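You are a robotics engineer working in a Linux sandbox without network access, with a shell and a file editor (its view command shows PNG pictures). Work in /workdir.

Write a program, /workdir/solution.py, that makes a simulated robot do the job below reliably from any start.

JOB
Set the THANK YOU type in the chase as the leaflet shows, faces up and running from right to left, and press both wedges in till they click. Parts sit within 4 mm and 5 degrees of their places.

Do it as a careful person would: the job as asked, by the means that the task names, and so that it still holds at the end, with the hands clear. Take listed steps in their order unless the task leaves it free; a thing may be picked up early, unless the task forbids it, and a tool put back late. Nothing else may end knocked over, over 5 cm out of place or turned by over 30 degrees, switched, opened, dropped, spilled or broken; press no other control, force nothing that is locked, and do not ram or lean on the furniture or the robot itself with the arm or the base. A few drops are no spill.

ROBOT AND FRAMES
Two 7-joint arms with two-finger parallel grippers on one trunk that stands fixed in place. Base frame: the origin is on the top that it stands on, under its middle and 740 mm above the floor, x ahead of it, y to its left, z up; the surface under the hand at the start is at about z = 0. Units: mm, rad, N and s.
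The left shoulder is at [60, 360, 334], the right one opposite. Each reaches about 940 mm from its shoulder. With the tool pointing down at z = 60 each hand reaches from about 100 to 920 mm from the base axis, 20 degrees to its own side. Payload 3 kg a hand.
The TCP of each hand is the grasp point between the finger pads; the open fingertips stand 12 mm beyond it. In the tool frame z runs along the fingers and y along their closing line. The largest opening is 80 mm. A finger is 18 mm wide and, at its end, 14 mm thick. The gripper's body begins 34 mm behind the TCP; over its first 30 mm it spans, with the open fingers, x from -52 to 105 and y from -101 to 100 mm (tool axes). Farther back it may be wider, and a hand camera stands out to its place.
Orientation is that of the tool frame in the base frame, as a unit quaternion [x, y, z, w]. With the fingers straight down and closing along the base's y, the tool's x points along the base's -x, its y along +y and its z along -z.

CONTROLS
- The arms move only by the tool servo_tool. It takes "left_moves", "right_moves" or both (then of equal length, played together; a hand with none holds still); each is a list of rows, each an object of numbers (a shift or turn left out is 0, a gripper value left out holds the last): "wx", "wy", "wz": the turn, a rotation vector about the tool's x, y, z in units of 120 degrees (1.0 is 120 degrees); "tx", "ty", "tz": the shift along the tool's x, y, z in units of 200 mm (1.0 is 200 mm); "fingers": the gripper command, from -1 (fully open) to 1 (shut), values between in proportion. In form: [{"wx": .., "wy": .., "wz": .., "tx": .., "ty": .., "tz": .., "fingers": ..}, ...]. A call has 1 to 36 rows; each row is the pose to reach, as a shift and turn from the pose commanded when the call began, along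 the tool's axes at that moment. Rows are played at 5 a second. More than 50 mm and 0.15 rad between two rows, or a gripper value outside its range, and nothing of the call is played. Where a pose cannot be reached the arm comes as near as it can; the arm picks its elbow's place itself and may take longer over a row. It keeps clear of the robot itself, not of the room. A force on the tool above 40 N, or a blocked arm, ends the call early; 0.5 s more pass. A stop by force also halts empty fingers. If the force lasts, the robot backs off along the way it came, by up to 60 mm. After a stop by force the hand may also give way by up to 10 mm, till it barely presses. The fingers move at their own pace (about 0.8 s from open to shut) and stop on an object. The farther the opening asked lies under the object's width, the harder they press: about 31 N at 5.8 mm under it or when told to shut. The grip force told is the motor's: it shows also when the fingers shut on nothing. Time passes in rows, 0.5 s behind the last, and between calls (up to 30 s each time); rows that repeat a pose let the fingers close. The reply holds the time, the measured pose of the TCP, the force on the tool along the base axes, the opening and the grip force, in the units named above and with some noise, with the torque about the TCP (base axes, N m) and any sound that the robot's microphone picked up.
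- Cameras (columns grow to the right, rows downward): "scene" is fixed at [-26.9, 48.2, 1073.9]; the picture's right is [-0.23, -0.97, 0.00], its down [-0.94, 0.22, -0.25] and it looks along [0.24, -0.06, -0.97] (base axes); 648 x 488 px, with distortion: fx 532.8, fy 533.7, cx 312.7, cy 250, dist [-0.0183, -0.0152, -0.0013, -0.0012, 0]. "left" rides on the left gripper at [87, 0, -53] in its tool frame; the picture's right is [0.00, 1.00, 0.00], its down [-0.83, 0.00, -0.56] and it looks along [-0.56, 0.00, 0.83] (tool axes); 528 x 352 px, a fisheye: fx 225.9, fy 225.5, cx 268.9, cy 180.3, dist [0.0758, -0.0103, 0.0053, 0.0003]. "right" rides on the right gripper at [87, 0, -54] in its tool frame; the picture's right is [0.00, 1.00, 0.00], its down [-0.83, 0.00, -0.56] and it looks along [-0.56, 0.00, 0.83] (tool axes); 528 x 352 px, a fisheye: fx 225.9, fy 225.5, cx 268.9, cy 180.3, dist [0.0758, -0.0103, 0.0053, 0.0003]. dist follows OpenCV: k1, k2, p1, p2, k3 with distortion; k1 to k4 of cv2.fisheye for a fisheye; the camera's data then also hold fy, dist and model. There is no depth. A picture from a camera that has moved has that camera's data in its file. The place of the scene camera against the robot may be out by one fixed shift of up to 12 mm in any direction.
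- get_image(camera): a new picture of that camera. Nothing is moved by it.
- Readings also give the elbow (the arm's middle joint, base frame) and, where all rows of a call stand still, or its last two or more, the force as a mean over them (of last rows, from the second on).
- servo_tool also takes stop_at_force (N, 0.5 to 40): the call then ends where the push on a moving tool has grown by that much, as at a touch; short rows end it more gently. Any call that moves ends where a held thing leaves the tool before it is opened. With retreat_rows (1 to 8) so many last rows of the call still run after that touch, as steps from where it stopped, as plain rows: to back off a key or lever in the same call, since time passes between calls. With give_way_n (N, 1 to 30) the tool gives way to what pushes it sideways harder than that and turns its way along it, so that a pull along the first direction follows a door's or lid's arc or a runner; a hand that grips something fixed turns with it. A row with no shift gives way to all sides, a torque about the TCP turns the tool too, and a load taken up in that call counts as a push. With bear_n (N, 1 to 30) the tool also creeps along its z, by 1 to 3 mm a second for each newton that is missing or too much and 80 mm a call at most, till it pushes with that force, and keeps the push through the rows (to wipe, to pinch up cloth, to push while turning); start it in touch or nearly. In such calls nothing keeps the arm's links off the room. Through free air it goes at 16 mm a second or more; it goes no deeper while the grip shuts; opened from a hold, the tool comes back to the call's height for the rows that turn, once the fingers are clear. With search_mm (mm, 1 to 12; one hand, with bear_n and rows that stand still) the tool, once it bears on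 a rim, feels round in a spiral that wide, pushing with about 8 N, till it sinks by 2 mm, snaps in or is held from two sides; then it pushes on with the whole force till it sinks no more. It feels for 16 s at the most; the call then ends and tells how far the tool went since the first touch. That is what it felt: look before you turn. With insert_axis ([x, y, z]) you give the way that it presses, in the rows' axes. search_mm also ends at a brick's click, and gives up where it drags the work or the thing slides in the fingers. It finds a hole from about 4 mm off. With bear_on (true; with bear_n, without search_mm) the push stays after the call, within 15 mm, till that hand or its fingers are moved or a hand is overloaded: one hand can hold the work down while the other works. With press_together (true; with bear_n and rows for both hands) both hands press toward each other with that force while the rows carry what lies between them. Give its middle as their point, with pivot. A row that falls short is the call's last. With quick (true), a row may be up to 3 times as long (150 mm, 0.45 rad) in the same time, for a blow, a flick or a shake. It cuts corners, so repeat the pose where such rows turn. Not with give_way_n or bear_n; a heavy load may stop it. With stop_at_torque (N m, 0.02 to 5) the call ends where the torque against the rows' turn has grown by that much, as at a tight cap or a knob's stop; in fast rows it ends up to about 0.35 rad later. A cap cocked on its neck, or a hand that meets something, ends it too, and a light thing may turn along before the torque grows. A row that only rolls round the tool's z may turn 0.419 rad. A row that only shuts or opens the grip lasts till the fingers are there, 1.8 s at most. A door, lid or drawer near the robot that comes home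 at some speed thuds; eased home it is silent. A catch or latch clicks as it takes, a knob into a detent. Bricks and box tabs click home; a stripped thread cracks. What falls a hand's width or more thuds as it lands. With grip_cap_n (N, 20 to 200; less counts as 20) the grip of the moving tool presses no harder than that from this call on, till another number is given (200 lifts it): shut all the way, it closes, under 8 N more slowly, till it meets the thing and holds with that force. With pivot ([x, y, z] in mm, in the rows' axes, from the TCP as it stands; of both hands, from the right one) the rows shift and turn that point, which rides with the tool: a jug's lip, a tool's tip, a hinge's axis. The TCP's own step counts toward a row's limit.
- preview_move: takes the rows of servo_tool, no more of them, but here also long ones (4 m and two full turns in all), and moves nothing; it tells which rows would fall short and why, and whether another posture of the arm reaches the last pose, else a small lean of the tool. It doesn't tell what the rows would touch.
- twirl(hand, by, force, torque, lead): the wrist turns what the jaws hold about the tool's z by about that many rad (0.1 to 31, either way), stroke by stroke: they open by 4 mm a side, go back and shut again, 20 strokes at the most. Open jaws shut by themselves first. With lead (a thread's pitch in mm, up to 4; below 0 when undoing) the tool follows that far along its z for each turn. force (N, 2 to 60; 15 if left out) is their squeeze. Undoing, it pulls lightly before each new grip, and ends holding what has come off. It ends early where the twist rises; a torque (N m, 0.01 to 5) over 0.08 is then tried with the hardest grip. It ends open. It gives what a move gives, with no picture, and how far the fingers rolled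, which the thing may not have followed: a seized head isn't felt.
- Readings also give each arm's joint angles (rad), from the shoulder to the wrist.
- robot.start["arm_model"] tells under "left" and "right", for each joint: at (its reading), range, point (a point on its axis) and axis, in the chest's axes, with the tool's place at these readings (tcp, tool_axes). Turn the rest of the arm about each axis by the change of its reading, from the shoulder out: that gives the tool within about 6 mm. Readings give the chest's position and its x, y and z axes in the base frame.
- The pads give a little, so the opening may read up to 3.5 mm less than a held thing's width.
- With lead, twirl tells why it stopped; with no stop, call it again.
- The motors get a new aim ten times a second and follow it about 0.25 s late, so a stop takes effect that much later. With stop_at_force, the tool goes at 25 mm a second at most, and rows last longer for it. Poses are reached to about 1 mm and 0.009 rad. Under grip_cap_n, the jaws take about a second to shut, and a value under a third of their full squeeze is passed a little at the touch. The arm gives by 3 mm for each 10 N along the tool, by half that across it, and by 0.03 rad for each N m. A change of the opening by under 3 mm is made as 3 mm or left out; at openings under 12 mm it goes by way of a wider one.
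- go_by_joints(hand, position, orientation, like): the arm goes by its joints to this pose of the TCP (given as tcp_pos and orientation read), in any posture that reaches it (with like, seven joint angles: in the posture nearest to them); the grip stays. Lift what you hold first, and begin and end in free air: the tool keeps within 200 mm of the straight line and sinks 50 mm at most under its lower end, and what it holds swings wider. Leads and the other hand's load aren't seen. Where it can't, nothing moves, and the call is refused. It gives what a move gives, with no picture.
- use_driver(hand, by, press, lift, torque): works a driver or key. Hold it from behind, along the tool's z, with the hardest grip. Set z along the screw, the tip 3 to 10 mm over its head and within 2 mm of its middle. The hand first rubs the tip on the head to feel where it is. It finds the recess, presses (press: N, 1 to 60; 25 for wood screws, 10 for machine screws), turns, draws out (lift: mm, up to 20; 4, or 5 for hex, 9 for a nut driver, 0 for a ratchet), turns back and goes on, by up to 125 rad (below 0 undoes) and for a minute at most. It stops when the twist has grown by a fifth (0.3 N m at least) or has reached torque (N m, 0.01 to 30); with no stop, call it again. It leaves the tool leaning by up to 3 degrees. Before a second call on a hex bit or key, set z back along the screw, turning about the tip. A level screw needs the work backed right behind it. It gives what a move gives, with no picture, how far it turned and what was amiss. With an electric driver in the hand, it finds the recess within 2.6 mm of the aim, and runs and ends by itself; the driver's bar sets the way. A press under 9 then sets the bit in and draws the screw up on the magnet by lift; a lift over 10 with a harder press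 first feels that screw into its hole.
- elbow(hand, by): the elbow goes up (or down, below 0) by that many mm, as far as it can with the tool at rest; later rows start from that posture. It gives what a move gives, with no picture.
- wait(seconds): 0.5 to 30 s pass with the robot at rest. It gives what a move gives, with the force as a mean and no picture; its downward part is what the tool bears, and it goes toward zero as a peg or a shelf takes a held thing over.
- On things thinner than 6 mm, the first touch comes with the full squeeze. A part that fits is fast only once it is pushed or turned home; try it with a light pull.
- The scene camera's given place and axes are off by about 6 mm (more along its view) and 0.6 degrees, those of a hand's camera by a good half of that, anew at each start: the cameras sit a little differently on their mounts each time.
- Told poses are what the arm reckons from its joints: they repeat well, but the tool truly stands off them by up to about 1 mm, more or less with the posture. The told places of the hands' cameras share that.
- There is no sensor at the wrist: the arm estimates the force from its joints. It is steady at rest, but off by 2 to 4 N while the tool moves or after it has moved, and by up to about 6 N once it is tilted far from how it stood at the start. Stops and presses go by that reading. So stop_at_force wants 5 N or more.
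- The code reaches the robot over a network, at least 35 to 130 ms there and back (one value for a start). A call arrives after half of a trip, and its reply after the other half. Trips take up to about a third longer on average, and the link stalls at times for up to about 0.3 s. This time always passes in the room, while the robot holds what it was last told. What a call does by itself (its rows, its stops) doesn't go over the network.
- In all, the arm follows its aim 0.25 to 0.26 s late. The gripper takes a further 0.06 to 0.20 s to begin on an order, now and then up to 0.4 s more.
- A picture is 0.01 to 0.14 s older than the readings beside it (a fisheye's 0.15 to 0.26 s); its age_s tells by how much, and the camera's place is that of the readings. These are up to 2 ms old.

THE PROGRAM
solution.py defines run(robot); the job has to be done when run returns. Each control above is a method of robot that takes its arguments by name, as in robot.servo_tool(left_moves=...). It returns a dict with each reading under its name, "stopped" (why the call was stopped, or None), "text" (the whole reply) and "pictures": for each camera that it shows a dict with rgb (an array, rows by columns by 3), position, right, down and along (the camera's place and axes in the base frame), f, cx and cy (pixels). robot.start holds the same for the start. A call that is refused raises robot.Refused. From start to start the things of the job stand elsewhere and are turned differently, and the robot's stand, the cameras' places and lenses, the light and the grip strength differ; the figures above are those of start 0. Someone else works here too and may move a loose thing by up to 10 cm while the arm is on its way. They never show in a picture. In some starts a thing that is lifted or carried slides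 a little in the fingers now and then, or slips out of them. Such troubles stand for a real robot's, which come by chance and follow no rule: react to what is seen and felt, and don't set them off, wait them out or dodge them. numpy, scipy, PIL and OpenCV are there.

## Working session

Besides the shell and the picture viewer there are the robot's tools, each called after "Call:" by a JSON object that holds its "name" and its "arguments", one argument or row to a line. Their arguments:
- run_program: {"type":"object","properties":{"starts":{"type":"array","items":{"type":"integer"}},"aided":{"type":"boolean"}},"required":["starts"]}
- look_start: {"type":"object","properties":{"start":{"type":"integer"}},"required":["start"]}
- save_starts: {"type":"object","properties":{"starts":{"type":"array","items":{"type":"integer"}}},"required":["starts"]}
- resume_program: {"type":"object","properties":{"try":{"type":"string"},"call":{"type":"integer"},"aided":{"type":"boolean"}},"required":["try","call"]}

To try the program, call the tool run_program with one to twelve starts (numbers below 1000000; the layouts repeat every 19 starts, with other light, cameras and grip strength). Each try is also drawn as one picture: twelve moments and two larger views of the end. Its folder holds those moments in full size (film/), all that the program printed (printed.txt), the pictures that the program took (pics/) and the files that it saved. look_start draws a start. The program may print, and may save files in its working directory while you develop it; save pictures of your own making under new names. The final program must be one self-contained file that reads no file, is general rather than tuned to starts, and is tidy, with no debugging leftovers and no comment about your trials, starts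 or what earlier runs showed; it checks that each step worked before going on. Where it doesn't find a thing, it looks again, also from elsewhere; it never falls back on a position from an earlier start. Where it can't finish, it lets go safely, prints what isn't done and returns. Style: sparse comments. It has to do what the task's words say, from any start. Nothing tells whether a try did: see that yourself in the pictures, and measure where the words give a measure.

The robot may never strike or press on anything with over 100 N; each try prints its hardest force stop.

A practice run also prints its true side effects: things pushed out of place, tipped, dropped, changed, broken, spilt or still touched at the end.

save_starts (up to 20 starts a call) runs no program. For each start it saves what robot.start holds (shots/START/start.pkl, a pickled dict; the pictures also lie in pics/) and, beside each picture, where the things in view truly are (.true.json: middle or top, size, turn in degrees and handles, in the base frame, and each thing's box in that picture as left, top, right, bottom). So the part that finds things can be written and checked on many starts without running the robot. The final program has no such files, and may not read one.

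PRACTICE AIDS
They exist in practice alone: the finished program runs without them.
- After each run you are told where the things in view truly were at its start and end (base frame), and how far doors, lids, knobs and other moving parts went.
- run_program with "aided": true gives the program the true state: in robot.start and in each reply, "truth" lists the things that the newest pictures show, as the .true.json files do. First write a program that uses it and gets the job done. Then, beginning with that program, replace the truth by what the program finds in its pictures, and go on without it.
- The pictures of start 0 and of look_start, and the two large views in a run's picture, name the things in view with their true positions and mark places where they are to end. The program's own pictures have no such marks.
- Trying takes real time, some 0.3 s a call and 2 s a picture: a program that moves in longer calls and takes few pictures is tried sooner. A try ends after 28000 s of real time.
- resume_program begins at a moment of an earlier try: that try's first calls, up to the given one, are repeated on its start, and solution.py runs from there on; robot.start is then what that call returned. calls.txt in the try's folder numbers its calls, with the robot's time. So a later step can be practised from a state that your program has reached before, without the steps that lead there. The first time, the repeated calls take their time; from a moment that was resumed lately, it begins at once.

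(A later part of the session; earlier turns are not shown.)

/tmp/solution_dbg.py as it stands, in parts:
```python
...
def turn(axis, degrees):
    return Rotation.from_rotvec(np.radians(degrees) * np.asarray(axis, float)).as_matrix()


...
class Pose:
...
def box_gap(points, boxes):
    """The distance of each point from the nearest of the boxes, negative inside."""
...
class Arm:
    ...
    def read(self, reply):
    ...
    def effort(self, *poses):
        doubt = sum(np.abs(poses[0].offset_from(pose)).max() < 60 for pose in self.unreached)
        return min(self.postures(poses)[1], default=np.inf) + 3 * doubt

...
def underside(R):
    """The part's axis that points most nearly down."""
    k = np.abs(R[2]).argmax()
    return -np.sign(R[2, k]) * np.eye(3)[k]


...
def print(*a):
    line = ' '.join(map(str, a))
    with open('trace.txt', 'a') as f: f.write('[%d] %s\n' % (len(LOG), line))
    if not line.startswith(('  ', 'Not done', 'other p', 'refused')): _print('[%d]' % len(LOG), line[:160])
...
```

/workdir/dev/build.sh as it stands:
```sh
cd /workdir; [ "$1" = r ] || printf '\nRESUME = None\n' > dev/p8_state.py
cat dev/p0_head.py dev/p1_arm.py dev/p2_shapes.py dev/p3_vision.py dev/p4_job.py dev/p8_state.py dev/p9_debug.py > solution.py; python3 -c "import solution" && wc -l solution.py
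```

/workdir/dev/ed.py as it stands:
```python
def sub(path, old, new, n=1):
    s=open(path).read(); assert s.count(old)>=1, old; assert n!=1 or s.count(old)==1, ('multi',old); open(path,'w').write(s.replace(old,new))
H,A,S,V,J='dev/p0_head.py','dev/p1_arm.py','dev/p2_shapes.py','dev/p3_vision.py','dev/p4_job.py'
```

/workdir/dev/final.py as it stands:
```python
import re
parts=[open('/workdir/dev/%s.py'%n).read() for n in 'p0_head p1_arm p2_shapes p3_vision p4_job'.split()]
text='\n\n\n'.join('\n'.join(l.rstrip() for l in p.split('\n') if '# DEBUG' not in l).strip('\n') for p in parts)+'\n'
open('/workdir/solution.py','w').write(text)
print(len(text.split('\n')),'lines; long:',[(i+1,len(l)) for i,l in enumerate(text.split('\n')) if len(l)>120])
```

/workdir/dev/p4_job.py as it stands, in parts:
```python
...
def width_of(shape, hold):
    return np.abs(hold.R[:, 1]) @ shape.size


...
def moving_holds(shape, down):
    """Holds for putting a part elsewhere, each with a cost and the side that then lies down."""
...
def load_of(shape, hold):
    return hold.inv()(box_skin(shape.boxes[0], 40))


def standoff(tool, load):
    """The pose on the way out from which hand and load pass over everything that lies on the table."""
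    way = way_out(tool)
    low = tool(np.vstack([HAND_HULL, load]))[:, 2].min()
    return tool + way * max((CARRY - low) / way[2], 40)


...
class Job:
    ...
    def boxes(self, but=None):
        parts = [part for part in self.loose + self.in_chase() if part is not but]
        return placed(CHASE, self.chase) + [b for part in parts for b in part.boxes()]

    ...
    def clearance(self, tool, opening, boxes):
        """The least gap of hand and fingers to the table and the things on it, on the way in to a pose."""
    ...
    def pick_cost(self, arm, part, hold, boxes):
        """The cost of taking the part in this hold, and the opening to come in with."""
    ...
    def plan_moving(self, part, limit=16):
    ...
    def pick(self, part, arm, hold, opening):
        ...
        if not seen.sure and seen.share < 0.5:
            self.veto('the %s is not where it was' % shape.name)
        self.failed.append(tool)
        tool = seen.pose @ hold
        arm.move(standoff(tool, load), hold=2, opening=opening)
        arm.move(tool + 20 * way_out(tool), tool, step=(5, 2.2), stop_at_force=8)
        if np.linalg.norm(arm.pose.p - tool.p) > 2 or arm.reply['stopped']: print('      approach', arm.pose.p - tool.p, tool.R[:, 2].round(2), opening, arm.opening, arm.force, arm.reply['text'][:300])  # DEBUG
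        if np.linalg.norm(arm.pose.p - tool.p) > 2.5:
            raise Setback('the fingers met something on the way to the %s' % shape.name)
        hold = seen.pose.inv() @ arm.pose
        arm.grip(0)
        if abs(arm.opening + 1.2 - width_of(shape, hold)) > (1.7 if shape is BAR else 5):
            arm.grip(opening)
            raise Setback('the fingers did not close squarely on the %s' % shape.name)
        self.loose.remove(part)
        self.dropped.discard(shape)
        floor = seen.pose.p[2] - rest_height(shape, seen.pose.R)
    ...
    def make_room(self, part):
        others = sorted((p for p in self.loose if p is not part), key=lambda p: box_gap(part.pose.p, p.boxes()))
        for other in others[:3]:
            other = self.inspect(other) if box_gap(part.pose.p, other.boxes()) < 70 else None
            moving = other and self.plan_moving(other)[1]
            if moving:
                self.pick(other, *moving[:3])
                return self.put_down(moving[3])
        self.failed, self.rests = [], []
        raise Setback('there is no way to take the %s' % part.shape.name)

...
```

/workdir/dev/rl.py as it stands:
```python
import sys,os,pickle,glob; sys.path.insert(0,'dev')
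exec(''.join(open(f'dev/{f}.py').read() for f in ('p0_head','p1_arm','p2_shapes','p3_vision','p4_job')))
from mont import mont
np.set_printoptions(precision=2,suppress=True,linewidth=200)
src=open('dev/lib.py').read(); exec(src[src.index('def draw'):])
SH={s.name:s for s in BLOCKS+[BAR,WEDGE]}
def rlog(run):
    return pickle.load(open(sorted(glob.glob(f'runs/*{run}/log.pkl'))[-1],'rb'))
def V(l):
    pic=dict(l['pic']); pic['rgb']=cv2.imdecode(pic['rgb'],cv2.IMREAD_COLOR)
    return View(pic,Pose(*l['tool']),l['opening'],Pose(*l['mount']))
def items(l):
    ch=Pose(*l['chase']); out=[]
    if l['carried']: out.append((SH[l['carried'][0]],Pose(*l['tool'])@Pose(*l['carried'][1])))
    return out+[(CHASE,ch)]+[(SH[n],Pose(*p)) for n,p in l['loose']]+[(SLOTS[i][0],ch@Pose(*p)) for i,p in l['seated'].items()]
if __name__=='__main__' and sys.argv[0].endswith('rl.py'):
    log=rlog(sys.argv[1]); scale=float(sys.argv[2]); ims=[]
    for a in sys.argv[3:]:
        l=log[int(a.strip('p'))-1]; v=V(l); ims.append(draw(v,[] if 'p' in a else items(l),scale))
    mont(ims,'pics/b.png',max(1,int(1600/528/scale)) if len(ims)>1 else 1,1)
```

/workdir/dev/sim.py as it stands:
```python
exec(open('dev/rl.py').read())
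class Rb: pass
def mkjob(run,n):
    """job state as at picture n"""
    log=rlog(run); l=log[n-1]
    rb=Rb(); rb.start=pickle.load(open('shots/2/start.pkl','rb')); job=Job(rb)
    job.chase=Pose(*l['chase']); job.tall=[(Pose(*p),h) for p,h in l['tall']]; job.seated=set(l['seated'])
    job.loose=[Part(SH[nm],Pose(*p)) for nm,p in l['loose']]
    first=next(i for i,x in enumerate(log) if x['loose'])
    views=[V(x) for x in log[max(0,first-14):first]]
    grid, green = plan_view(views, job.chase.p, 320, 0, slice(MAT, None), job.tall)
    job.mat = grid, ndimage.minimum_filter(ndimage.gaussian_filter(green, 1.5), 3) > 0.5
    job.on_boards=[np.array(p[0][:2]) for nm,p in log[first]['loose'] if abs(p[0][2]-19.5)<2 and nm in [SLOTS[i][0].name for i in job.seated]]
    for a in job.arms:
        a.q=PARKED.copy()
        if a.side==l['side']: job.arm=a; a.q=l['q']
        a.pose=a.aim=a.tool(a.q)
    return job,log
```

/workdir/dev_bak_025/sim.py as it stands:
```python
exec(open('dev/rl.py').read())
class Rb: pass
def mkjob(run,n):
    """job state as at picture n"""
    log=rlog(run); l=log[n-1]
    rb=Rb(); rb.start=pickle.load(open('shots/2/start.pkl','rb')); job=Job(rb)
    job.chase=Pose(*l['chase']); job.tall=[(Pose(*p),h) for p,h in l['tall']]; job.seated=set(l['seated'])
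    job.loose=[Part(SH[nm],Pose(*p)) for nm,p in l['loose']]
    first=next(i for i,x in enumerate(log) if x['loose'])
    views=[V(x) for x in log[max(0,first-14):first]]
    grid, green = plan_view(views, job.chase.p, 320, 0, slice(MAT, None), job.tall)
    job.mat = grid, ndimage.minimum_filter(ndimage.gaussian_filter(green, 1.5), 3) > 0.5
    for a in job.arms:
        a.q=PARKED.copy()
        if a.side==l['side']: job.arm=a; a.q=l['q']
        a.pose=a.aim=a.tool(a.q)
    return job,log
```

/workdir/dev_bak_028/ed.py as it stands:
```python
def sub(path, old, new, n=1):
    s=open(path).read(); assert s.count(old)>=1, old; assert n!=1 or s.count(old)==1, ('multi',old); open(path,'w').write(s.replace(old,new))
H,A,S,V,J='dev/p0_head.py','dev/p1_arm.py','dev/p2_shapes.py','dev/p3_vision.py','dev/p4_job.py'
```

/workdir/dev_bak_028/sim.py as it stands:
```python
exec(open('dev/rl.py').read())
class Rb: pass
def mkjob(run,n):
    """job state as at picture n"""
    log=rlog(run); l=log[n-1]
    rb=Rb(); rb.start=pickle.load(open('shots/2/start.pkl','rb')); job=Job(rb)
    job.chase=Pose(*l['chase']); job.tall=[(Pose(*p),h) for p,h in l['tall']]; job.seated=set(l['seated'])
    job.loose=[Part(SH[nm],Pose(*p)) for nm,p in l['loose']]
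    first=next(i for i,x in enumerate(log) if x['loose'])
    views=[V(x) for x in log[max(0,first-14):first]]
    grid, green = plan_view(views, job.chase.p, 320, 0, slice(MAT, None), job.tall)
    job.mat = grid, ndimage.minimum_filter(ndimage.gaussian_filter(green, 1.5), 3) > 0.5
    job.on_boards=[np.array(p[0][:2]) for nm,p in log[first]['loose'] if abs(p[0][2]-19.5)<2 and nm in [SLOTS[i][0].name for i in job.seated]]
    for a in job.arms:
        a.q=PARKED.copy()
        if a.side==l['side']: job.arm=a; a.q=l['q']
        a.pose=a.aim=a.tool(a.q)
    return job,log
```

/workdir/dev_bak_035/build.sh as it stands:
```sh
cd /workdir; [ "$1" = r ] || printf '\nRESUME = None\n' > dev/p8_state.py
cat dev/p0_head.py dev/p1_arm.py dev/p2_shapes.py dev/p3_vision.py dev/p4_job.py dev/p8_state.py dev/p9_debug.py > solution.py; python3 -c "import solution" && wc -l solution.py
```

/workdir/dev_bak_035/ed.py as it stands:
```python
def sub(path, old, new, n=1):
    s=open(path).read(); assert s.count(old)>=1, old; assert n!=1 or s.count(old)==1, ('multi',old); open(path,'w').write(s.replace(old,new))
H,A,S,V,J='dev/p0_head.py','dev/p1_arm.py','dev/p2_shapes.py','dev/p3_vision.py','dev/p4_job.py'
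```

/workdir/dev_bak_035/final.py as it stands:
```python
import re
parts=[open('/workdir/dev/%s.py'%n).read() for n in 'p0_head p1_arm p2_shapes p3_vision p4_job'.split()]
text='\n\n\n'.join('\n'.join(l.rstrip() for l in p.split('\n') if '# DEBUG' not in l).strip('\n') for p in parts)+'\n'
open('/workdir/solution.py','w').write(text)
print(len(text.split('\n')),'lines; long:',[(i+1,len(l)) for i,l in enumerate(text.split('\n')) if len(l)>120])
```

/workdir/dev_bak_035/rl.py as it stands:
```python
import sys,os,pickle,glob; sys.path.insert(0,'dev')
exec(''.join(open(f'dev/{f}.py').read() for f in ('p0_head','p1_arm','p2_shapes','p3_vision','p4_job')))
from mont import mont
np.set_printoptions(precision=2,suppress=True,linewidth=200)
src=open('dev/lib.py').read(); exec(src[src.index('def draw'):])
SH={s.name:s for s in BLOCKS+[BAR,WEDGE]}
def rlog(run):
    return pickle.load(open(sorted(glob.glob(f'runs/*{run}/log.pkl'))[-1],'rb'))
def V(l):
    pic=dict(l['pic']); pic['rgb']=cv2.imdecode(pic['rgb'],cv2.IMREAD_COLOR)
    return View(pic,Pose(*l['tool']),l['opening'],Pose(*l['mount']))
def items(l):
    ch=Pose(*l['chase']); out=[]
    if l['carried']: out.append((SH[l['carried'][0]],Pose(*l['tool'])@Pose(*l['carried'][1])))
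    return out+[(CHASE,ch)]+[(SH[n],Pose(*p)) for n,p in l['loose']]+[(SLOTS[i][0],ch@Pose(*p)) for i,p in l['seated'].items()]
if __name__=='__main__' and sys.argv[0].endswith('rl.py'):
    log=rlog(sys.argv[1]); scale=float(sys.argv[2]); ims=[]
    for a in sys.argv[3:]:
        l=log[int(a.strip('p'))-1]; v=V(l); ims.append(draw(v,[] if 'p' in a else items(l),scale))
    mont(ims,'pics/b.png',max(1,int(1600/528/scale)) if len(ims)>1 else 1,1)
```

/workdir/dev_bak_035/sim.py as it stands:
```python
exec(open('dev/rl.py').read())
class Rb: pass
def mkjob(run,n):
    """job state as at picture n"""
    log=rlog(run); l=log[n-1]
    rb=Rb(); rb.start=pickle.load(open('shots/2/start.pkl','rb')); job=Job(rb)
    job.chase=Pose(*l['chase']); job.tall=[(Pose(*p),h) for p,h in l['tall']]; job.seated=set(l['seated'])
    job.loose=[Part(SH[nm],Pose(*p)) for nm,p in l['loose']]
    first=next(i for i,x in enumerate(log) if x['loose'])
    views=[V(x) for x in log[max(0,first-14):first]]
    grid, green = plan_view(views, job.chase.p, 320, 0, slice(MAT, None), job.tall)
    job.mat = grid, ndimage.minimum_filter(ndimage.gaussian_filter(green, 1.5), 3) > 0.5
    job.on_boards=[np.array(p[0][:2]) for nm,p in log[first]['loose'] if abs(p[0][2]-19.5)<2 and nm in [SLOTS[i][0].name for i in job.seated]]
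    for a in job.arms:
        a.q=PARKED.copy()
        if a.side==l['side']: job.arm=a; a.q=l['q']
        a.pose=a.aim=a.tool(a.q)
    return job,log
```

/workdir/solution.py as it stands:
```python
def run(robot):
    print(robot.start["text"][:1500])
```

Call:
{"name": "resume_program", "arguments": {
  "try": "037_start61",
  "call": 414,
  "aided": true
}}

```text
start 61: the program ran to its end; ended at 828 s after 0 calls; force stops 0; side effects: none; picture: runs/038_start61/film.png
truly, at the start (base frame, mm): letter t block middle [350.0, 244.0, 20.0], turned -90.0 degrees; letter h block middle [448.0, 111.0, 20.0], turned -151.0 degrees; letter a block middle [467.0, 355.0, 17.0], turned 138.0 degrees; letter n block middle [426.0, 178.0, 20.0], turned -90.0 degrees; letter k block middle [174.0, 123.0, 12.0], turned 62.0 degrees; spacer bar middle [425.0, -333.0, 16.0], turned -101.0 degrees; heart ornament middle [350.0, 178.0, 20.0], turned -90.0 degrees; letter y block middle [441.0, 255.0, 20.0], turned -169.0 degrees; letter o block middle [350.0, 112.0, 20.0], turned -90.0 degrees; letter u block middle [174.0, 208.0, 12.0], turned 92.0 degrees; flower ornament middle [274.0, 178.0, 20.0], turned -90.0 degrees; spacer bar middle [350.0, -383.0, 16.0], turned -98.0 degrees; locking wedge middle [275.0, -224.0, 16.0], turned 59.0 degrees; locking wedge middle [259.0, -310.0, 16.0], turned -156.0 degrees; type leaflet middle [591.0, -157.0, 133.0], turned -88.0 degrees; type board middle [350.0, 210.0, 4.0], turned -90.0 degrees
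truly, at the end (base frame, mm): letter t block middle [387.0, -135.0, 19.0], turned -90.0 degrees; letter h block middle [387.0, -104.0, 19.0], turned 90.0 degrees; letter a block middle [387.0, -71.0, 19.0], turned -90.0 degrees; letter n block middle [387.0, -40.0, 19.0], turned -90.0 degrees; letter k block middle [387.0, -8.0, 19.0], turned -90.0 degrees; spacer bar middle [358.0, -70.0, 15.0], turned 90.0 degrees; heart ornament middle [329.0, -129.0, 19.0], turned -90.0 degrees; letter y block middle [329.0, -96.0, 19.0], turned -90.0 degrees; letter o block middle [329.0, -68.0, 19.0], turned -90.0 degrees; letter u block middle [329.0, -42.0, 19.0], turned -90.0 degrees; flower ornament middle [329.0, -11.0, 19.0], turned -90.0 degrees; spacer bar middle [299.0, -70.0, 15.0], turned -90.0 degrees; locking wedge middle [281.0, -112.0, 24.0], turned 91.0 degrees; locking wedge middle [259.0, -310.0, 16.0], turned -156.0 degrees; furniture board middle [350.0, -320.0, 4.0], turned -90.0 degrees; type chase middle [340.0, -70.0, 10.0], turned -90.0 degrees
time: 828.3
left_tcp_pos: [387.0, 613.6, 344.6]
left_orientation: [-0.004, 1.0, -0.005, -0.006]
left_wrist_force: [0.5, 0.2, 0.1]
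left_torque: [0.13, -0.04, -0.09]
left_gripper_width: 80.0
left_grasp_force: 0.0
left_joint angles: [-0.003, -0.496, -0.595, 2.449, -0.293, 1.148, -0.405]
left_elbow: [-30.8, 406.0, 643.9]
right_tcp_pos: [249.5, -286.8, 49.9]
right_orientation: [0.731, -0.477, 0.412, 0.262]
right_wrist_force: [0.0, 2.6, -0.8]
right_torque: [-0.18, 0.24, 0.22]
right_gripper_width: 44.0
right_grasp_force: 0.0
right_joint angles: [0.911, 0.258, 0.037, 2.901, -1.059, 1.021, 0.033]
right_elbow: [155.9, -231.0, 618.9]
right hand out of reach, approached as far as the arm can: row 9 (row 9: the arm would meet the robot's body; short by 6.0 mm and 0.0 rad)
right joints allow a turn about the tool's z of: [1.047, 0.0]
chest position: [-0.2, 0.3, 333.9]
chest axes: [[1.0, 0.0, 0.0], [0.0, 1.0, 0.0], [0.0, 0.0, 1.0]]
```

```bash
cd /workdir; cat > /tmp/e.py <<'E'
exec(open('dev/ed.py').read())
sub(J,"'the fingers met something on the way to the %s'","'the fingers did not get down to the %s'")
E
python3 /tmp/e.py; sh dev/build.sh
cat > dev/t37.py <<'E'
exec(open('dev/sim.py').read())
job,log=mkjob('037_start56',46)
part=min(job.loose,key=lambda p:np.linalg.norm(p.pose.p[:2]-(134,255)))
print([(p.shape.name,p.pose.p.round()) for p in job.loose]); R0=part.pose.R
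rng=np.random.default_rng(0)
for k in range(14):
    part.pose=Pose(np.array([133.8,255.2,11.5])+(k>0)*rng.normal(0,1,3)*[1,1,0],turn(Z,rng.normal(0,.7))@R0)
    t=time.time(); boxes=job.boxes(part)
    c,m=job.plan_moving(part,22)
    print(part.pose.p,'%.1f'%c,m and (m[0].side,m[1].p.round(1),m[1].R[:,2].round(2),m[2],'pick %.1f'%job.pick_cost(m[0],part,m[1],boxes)[0]),'%.0fs'%(time.time()-t),flush=True)
E
python3 dev/t37.py; grep -E "K set|way to take" runs/0*_start{18,37,56}/trace.txt | cut -c1-100
```

```text
1798 solution.py
[('heart', array([300., 127.,  20.])), ('wedge', array([ 262., -423.,   17.])), ('flower', array([223., 129.,  20.])), ('wedge', array([ 227., -467.,   16.])), ('bar', array([ 365., -337.,   16.])), ('bar', array([ 210., -337.,   16.])), ('K', array([133., 255.,  11.])), ('O', array([340.,  13.,  17.])), ('U', array([223., 193.,  20.])), ('Y', array([435., 167.,  16.]))]
[133.8 255.2  11.5] 12.2 ('left', array([-12.6,   0. ,  20.1]), array([ 0.77,  0.  , -0.64]), np.float64(46.0), 'pick 4.3') 13s
[133.26 255.56  11.5 ] 11.8 ('left', array([-12.6,   0. ,  20.1]), array([ 0.77,  0.  , -0.64]), np.float64(46.0), 'pick 3.9') 24s
[133.1  253.93  11.5 ] 22.0 None 8s
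[131.47 254.98  11.5 ] 12.7 ('left', array([-12.6,   0. ,  20.1]), array([ 0.77,  0.  , -0.64]), np.float64(46.0), 'pick 4.8') 13s
[133.26 254.88  11.5 ] 12.0 ('left', array([-12.6,   0. ,  20.1]), array([ 0.77,  0.  , -0.64]), np.float64(46.0), 'pick 4.1') 13s
[133.67 256.57  11.5 ] 11.7 ('left', array([-12.6,   0. ,  20.1]), array([ 0.77,  0.  , -0.64]), np.float64(46.0), 'pick 3.8') 24s
[134.7  255.29  11.5 ] 12.4 ('left', array([-12.6,   0. ,  20.1]), array([ 0.77,  0.  , -0.64]), np.float64(46.0), 'pick 4.5') 13s
[133.34 255.42  11.5 ] 12.3 ('left', array([-12.6,   0. ,  20.1]), array([ 0.77,  0.  , -0.64]), np.float64(46.0), 'pick 4.4') 13s
[133.64 255.74  11.5 ] 12.0 ('left', array([-12.6,   0. ,  20.1]), array([ 0.77,  0.  , -0.64]), np.float64(46.0), 'pick 4.1') 13s
[133.15 255.07  11.5 ] 11.8 ('left', array([-12.6,   0. ,  20.1]), array([ 0.77,  0.  , -0.64]), np.float64(46.0), 'pick 3.9') 24s
[132.54 256.71  11.5 ] 11.5 ('left', array([-12.6,   0. ,  20.1]), array([ 0.77,  0.  , -0.64]), np.float64(46.0), 'pick 3.7') 23s
[134.06 254.89  11.5 ] 11.5 ('left', array([-12.6,   0. ,  20.1]), array([ 0.77,  0.  , -0.64]), np.float64(46.0), 'pick 3.7') 25s
[135.6  256.52  11.5 ] 12.1 ('left', array([-12.6,   0. ,  20.1]), array([ 0.77,  0.  , -0.64]), np.float64(46.0), 'pick 4.3') 14s
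[133.8  255.86  11.5 ] 11.9 ('left', array([-12.6,   0. ,  20.1]), array([ 0.77,  0.  , -0.64]), np.float64(46.0), 'pick 4.0') 14s
runs/025_start18/trace.txt:[51]     K set 9.0 move
runs/025_start18/trace.txt:[55]     K set 1.9 
runs/025_start18/trace.txt:[94] Setback: there is no way to take the bar
runs/025_start18/trace.txt:[98] Setback: there is no way to take the bar
runs/025_start18/trace.txt:[102] Setback: there is no way to take the bar
runs/025_start18/trace.txt:[104] Setback: there is no way to take the bar
runs/025_start18/trace.txt:[106] Setback: there is no way to take the bar
runs/025_start18/trace.txt:[108] Setback: there is no way to take the bar
runs/025_start18/trace.txt:[110] Setback: there is no way to take the bar
runs/025_start18/trace.txt:[112] Setback: there is no way to take the bar
runs/025_start18/trace.txt:[114] Setback: there is no way to take the bar
runs/025_start18/trace.txt:[116] Setback: there is no way to take the bar
runs/025_start18/trace.txt:[118] Setback: there is no way to take the bar
runs/027_start18/trace.txt:[46]     K set 9.0 move
runs/027_start18/trace.txt:[50]     K set 2.5 
runs/028_start37/trace.txt:[102]     K set 9.0 move
runs/028_start37/trace.txt:[106]     K set 0.7 
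runs/037_start56/trace.txt:[46]     K set 9.0 
runs/037_start56/trace.txt:[46] Setback: there is no way to take the K
runs/037_start56/trace.txt:[48]     K set 9.0 move
runs/037_start56/trace.txt:[52]     K set 1.8 
```

```bash
cd /workdir; cat > dev/t38.py <<'E'
exec(open('dev/sim.py').read())
job,log=mkjob('037_start56',46)
part=min(job.loose,key=lambda p:np.linalg.norm(p.pose.p[:2]-(134,255)))
R0=part.pose.R
for p in ([133.8,255.2,11.5],[133.1,253.9,11.5],[131,252,11.5]):
    part.pose=Pose(p,R0); boxes=job.boxes(part); print(p)
    for cost,hold,down in moving_holds(part.shape,underside(part.pose.R)):
        tool=part.pose@hold; w=width_of(part.shape,hold)
        for arm in job.arms:
            e=arm.effort(standoff(tool,load_of(part.shape,hold)),tool)
            if e<99: print('  ',arm.side,'%.1f'%cost,hold.p.round(1),hold.R[:,2].round(2),'effort %.1f'%e,'clear %.1f %.1f'%(job.clearance(tool,w+14,boxes),job.clearance(tool,w+7,boxes)),'r %.0f'%np.linalg.norm((tool.p-arm.shoulder)[:2]))
E
python3 dev/t38.py
```

```text
[133.8, 255.2, 11.5]
   left 1.7 [-11.4   0.   10.5] [ 0.57  0.   -0.82] effort 8.2 clear -5.2 -5.2 r 138
   left 2.1 [-12.6   0.   10.1] [ 0.77  0.   -0.64] effort 2.5 clear -1.3 -1.3 r 139
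   left 2.3 [-19.6   0.   10.1] [ 0.77  0.   -0.64] effort 1.8 clear -2.6 -2.6 r 145
   right 2.3 [-19.6   0.   10.1] [ 0.77  0.   -0.64] effort 2.6 clear -2.6 -2.6 r 616
   left 3.3 [-22.6   0.   10.1] [ 0.77  0.   -0.64] effort 1.5 clear -3.5 -3.5 r 147
   right 3.3 [-22.6   0.   10.1] [ 0.77  0.   -0.64] effort 2.4 clear -3.5 -3.5 r 615
   left 2.3 [-19.9   0.    9.8] [ 0.82  0.   -0.57] effort 1.4 clear -5.1 -5.1 r 145
   right 2.3 [-19.9   0.    9.8] [ 0.82  0.   -0.57] effort 2.4 clear -5.1 -5.1 r 616
   left 3.3 [-22.9   0.    9.8] [ 0.82  0.   -0.57] effort 1.1 clear -4.8 -4.8 r 148
   right 3.3 [-22.9   0.    9.8] [ 0.82  0.   -0.57] effort 2.1 clear -4.8 -4.8 r 615
   left 2.1 [-12.6   0.   14.1] [ 0.77  0.   -0.64] effort 2.6 clear -0.1 -0.1 r 139
   left 2.3 [-19.6   0.   14.1] [ 0.77  0.   -0.64] effort 1.8 clear -1.5 -1.5 r 145
   right 2.3 [-19.6   0.   14.1] [ 0.77  0.   -0.64] effort 2.4 clear -1.5 -1.5 r 616
   left 3.3 [-22.6   0.   14.1] [ 0.77  0.   -0.64] effort 1.5 clear -2.3 -2.3 r 147
   right 3.3 [-22.6   0.   14.1] [ 0.77  0.   -0.64] effort 2.2 clear -2.3 -2.3 r 615
   left 2.3 [-19.9   0.   13.8] [ 0.82  0.   -0.57] effort 1.5 clear -4.2 -4.2 r 145
   right 2.3 [-19.9   0.   13.8] [ 0.82  0.   -0.57] effort 2.4 clear -4.2 -4.2 r 616
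   left 3.3 [-22.9   0.   13.8] [ 0.82  0.   -0.57] effort 1.2 clear -4.8 -4.8 r 148
   right 3.3 [-22.9   0.   13.8] [ 0.82  0.   -0.57] effort 2.1 clear -4.8 -4.8 r 615
   left 3.1 [-12.6   0.   20.1] [ 0.77  0.   -0.64] effort 2.6 clear 1.8 1.8 r 139
   left 3.3 [-19.6   0.   20.1] [ 0.77  0.   -0.64] effort 1.9 clear -0.1 -0.1 r 145
   right 3.3 [-19.6   0.   20.1] [ 0.77  0.   -0.64] effort 2.4 clear -0.1 -0.1 r 616
   left 4.3 [-22.6   0.   20.1] [ 0.77  0.   -0.64] effort 1.6 clear -1.1 -1.1 r 147
   right 4.3 [-22.6   0.   20.1] [ 0.77  0.   -0.64] effort 2.2 clear -1.1 -1.1 r 615
   left 3.3 [-19.9   0.   19.8] [ 0.82  0.   -0.57] effort 1.5 clear -2.6 -2.6 r 145
   right 3.3 [-19.9   0.   19.8] [ 0.82  0.   -0.57] effort 2.4 clear -2.6 -2.6 r 616
   left 4.3 [-22.9   0.   19.8] [ 0.82  0.   -0.57] effort 1.2 clear -3.5 -3.5 r 148
   right 4.3 [-22.9   0.   19.8] [ 0.82  0.   -0.57] effort 2.2 clear -3.5 -3.5 r 615
[133.1, 253.9, 11.5]
   left 2.1 [-12.6   0.   10.1] [ 0.77  0.   -0.64] effort 2.5 clear -2.6 -2.6 r 139
   left 2.3 [-19.6   0.   10.1] [ 0.77  0.   -0.64] effort 1.7 clear -3.8 -3.8 r 145
   right 2.3 [-19.6   0.   10.1] [ 0.77  0.   -0.64] effort 2.6 clear -3.8 -3.8 r 614
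   left 3.3 [-22.6   0.   10.1] [ 0.77  0.   -0.64] effort 1.4 clear -4.7 -4.7 r 148
   right 3.3 [-22.6   0.   10.1] [ 0.77  0.   -0.64] effort 2.3 clear -4.7 -4.7 r 614
   left 2.3 [-19.9   0.    9.8] [ 0.82  0.   -0.57] effort 1.4 clear -6.4 -6.4 r 146
   right 2.3 [-19.9   0.    9.8] [ 0.82  0.   -0.57] effort 2.4 clear -6.4 -6.4 r 614
   left 3.3 [-22.9   0.    9.8] [ 0.82  0.   -0.57] effort 1.1 clear -6.1 -6.1 r 148
   right 3.3 [-22.9   0.    9.8] [ 0.82  0.   -0.57] effort 2.1 clear -6.1 -6.1 r 614
   left 2.1 [-12.6   0.   14.1] [ 0.77  0.   -0.64] effort 2.5 clear -1.4 -1.4 r 139
   left 2.3 [-19.6   0.   14.1] [ 0.77  0.   -0.64] effort 1.8 clear -2.6 -2.6 r 145
   right 2.3 [-19.6   0.   14.1] [ 0.77  0.   -0.64] effort 2.4 clear -2.6 -2.6 r 614
   left 3.3 [-22.6   0.   14.1] [ 0.77  0.   -0.64] effort 1.5 clear -3.6 -3.6 r 148
   right 3.3 [-22.6   0.   14.1] [ 0.77  0.   -0.64] effort 2.1 clear -3.6 -3.6 r 614
   left 2.3 [-19.9   0.   13.8] [ 0.82  0.   -0.57] effort 1.4 clear -5.1 -5.1 r 146
   right 2.3 [-19.9   0.   13.8] [ 0.82  0.   -0.57] effort 2.4 clear -5.1 -5.1 r 614
   left 3.3 [-22.9   0.   13.8] [ 0.82  0.   -0.57] effort 1.1 clear -6.1 -6.1 r 148
   right 3.3 [-22.9   0.   13.8] [ 0.82  0.   -0.57] effort 2.1 clear -6.1 -6.1 r 614
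   left 3.1 [-12.6   0.   20.1] [ 0.77  0.   -0.64] effort 2.6 clear 0.9 0.9 r 139
   left 3.3 [-19.6   0.   20.1] [ 0.77  0.   -0.64] effort 1.8 clear -1.4 -1.4 r 145
   right 3.3 [-19.6   0.   20.1] [ 0.77  0.   -0.64] effort 2.4 clear -1.4 -1.4 r 614
   left 4.3 [-22.6   0.   20.1] [ 0.77  0.   -0.64] effort 1.5 clear -1.5 -1.5 r 148
   right 4.3 [-22.6   0.   20.1] [ 0.77  0.   -0.64] effort 2.1 clear -1.5 -1.5 r 614
   left 3.3 [-19.9   0.   19.8] [ 0.82  0.   -0.57] effort 1.4 clear -3.5 -3.5 r 146
   right 3.3 [-19.9   0.   19.8] [ 0.82  0.   -0.57] effort 2.4 clear -3.5 -3.5 r 614
   left 4.3 [-22.9   0.   19.8] [ 0.82  0.   -0.57] effort 1.1 clear -3.6 -3.6 r 148
   right 4.3 [-22.9   0.   19.8] [ 0.82  0.   -0.57] effort 2.1 clear -3.6 -3.6 r 614
[131, 252, 11.5]
   left 2.1 [-12.6   0.   10.1] [ 0.77  0.   -0.64] effort 2.5 clear -3.3 -3.3 r 140
   left 2.3 [-19.6   0.   10.1] [ 0.77  0.   -0.64] effort 1.7 clear -5.5 -5.5 r 145
   right 2.3 [-19.6   0.   10.1] [ 0.77  0.   -0.64] effort 2.5 clear -5.5 -5.5 r 612
   left 3.3 [-22.6   0.   10.1] [ 0.77  0.   -0.64] effort 1.4 clear -5.5 -5.5 r 148
   right 3.3 [-22.6   0.   10.1] [ 0.77  0.   -0.64] effort 2.3 clear -5.5 -5.5 r 612
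   left 2.3 [-19.9   0.    9.8] [ 0.82  0.   -0.57] effort 1.4 clear -8.2 -8.2 r 146
   right 2.3 [-19.9   0.    9.8] [ 0.82  0.   -0.57] effort 2.5 clear -8.2 -8.2 r 612
   left 3.3 [-22.9   0.    9.8] [ 0.82  0.   -0.57] effort 1.1 clear -8.0 -8.0 r 148
   right 3.3 [-22.9   0.    9.8] [ 0.82  0.   -0.57] effort 2.2 clear -8.0 -8.0 r 612
   left 2.1 [-12.6   0.   14.1] [ 0.77  0.   -0.64] effort 2.5 clear -2.2 -2.2 r 140
   left 2.3 [-19.6   0.   14.1] [ 0.77  0.   -0.64] effort 1.8 clear -4.5 -4.5 r 145
   right 2.3 [-19.6   0.   14.1] [ 0.77  0.   -0.64] effort 2.5 clear -4.5 -4.5 r 612
   left 3.3 [-22.6   0.   14.1] [ 0.77  0.   -0.64] effort 1.5 clear -4.5 -4.5 r 148
   right 3.3 [-22.6   0.   14.1] [ 0.77  0.   -0.64] effort 2.2 clear -4.5 -4.5 r 612
   left 2.3 [-19.9   0.   13.8] [ 0.82  0.   -0.57] effort 1.4 clear -6.9 -6.9 r 146
   right 2.3 [-19.9   0.   13.8] [ 0.82  0.   -0.57] effort 2.5 clear -6.9 -6.9 r 612
   left 3.3 [-22.9   0.   13.8] [ 0.82  0.   -0.57] effort 1.1 clear -6.9 -6.9 r 148
   right 3.3 [-22.9   0.   13.8] [ 0.82  0.   -0.57] effort 2.2 clear -6.9 -6.9 r 612
   left 3.1 [-12.6   0.   20.1] [ 0.77  0.   -0.64] effort 2.6 clear -1.0 -1.0 r 140
   left 3.3 [-19.6   0.   20.1] [ 0.77  0.   -0.64] effort 1.8 clear -2.1 -2.1 r 145
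   right 3.3 [-19.6   0.   20.1] [ 0.77  0.   -0.64] effort 2.5 clear -2.1 -2.1 r 612
   left 4.3 [-22.6   0.   20.1] [ 0.77  0.   -0.64] effort 1.5 clear -3.1 -3.1 r 148
   right 4.3 [-22.6   0.   20.1] [ 0.77  0.   -0.64] effort 2.2 clear -3.1 -3.1 r 612
   left 3.3 [-19.9   0.   19.8] [ 0.82  0.   -0.57] effort 1.4 clear -4.5 -4.5 r 146
   right 3.3 [-19.9   0.   19.8] [ 0.82  0.   -0.57] effort 2.5 clear -4.5 -4.5 r 612
   left 4.3 [-22.9   0.   19.8] [ 0.82  0.   -0.57] effort 1.1 clear -5.5 -5.5 r 148
   right 4.3 [-22.9   0.   19.8] [ 0.82  0.   -0.57] effort 2.2 clear -5.5 -5.5 r 612
```

```bash
cd /workdir; cat > dev/t38.py <<'E'
exec(open('dev/sim.py').read())
job,log=mkjob('037_start56',46)
part=min(job.loose,key=lambda p:np.linalg.norm(p.pose.p[:2]-(134,255)))
R0=part.pose.R
print([(p.shape.name,round(float(box_gap(part.pose.p,p.boxes())))) for p in job.loose])
U=[p for p in job.loose if p.shape.name=='U'][0]
part.pose=Pose([133.1,253.9,11.5],R0)
c,m=job.plan_moving(U); print('U',c,m and m[3].p)
U.pose=m[3]
for p in ([133.8,255.2,11.5],[133.1,253.9,11.5],[131,252,11.5]):
    part.pose=Pose(p,R0); c,m=job.plan_moving(part,22); print(p,c,m and m[1].p)
E
python3 dev/t38.py
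```

```text
[('heart', 183), ('wedge', 671), ('flower', 130), ('wedge', 706), ('bar', 592), ('bar', 520), ('K', -12), ('O', 292), ('U', 85), ('Y', 289)]
U 4.418760260588895 [162.18 -23.24  11.5 ]
[133.8, 255.2, 11.5] 9.181312051521166 [-19.91   0.    19.76]
[133.1, 253.9, 11.5] 9.125856180765437 [-19.91   0.    19.76]
[131, 252, 11.5] 9.122086189102976 [-19.91   0.    19.76]
```

```bash
cd /workdir; cat > /tmp/e.py <<'E'
exec(open('dev/ed.py').read())
sub(J,"if box_gap(part.pose.p, other.boxes()) < 70 else None","if box_gap(part.pose.p, other.boxes()) < 130 else None")
E
python3 /tmp/e.py; python3 dev/final.py; python3 -c "import solution; print('ok')"; grep -nE "DEBUG|VERBOSE|RESUME|truth|open\(|pickle|record\(|report\(" solution.py; grep -n "print(" solution.py; grep -nE "^\s*#|  # " solution.py; tail -62 solution.py; cp solution.py dev/final_v1.py; md5sum solution.py
```

```text
1725 lines; long: []
ok
1121:                print('No look from there:', setback)
1699:                print('Setback:', setback)
1706:                print('Not done: the %s is not set.' % shape.name)
1708:                print('Not done: a wedge has not clicked.')
1720:            print('The arms are not parked:', setback)
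18:# ---------------------------------------------------------------- geometry
82:# ---------------------------------------------------------------- arms
332:# ---------------------------------------------------------------- shapes
460:# ---------------------------------------------------------------- vision
913:# ---------------------------------------------------------------- holds
1042:# ---------------------------------------------------------------- the job
1056:    # what stands where
1095:    # looking
1280:    # planning
1384:    # handling
            self.put_down(rest or self.origin)

    def prepare(self):
        for arm in self.arms:
            arm.move(Pose((400, arm.pose.p[1], 330), arm.pose.R))
        self.find_fixtures()
        for arm in self.arms[::-1]:
            self.calibrate(arm)
        self.survey()

    def step(self):
        """Does the next thing that is due; returns False when there is none."""
        if self.chase is None or self.mat is None:
            self.prepare()
        unpressed = [i for i in self.seated - self.clicked if SLOTS[i][0] is WEDGE]
        if not self.audited:
            self.audit()
        elif unpressed:
            self.press(unpressed[0])
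        elif len(self.seated) < len(SLOTS):
            self.advance(min(set(range(len(SLOTS))) - self.seated))
        else:
            self.audit()
            return len(self.seated) < len(SLOTS)
        return True

    def run(self):
        setbacks, troubled = 0, False
        for _ in range(120):
            try:
                if troubled and self.mat:
                    self.recover()
                troubled = False
                if setbacks > 12 or not self.step():
                    break
            except Exception as setback:
                print('Setback:', setback)
                setbacks, troubled = setbacks + 1, True
                if setbacks > 16:
                    break
        self.withdraw()
        for index, (shape, _) in enumerate(SLOTS):
            if index not in self.seated:
                print('Not done: the %s is not set.' % shape.name)
            elif shape is WEDGE and index not in self.clicked:
                print('Not done: a wedge has not clicked.')

    def withdraw(self):
        """Sets down whatever is still in the hand and takes both arms clear."""
        try:
            if self.carried:
                self.arm.move(self.arm.aim + -self.arm.aim.p[2] * Z, step=10, stop_at_force=7)
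                self.grip_width = self.arm.opening
                self.release(6)
            for arm in self.arms:
                arm.park()
        except (Setback, self.robot.Refused) as setback:
            print('The arms are not parked:', setback)


def run(robot):
    Job(robot).run()
fe06514d4a3d2c996b2bb293b7ef6497  solution.py
```

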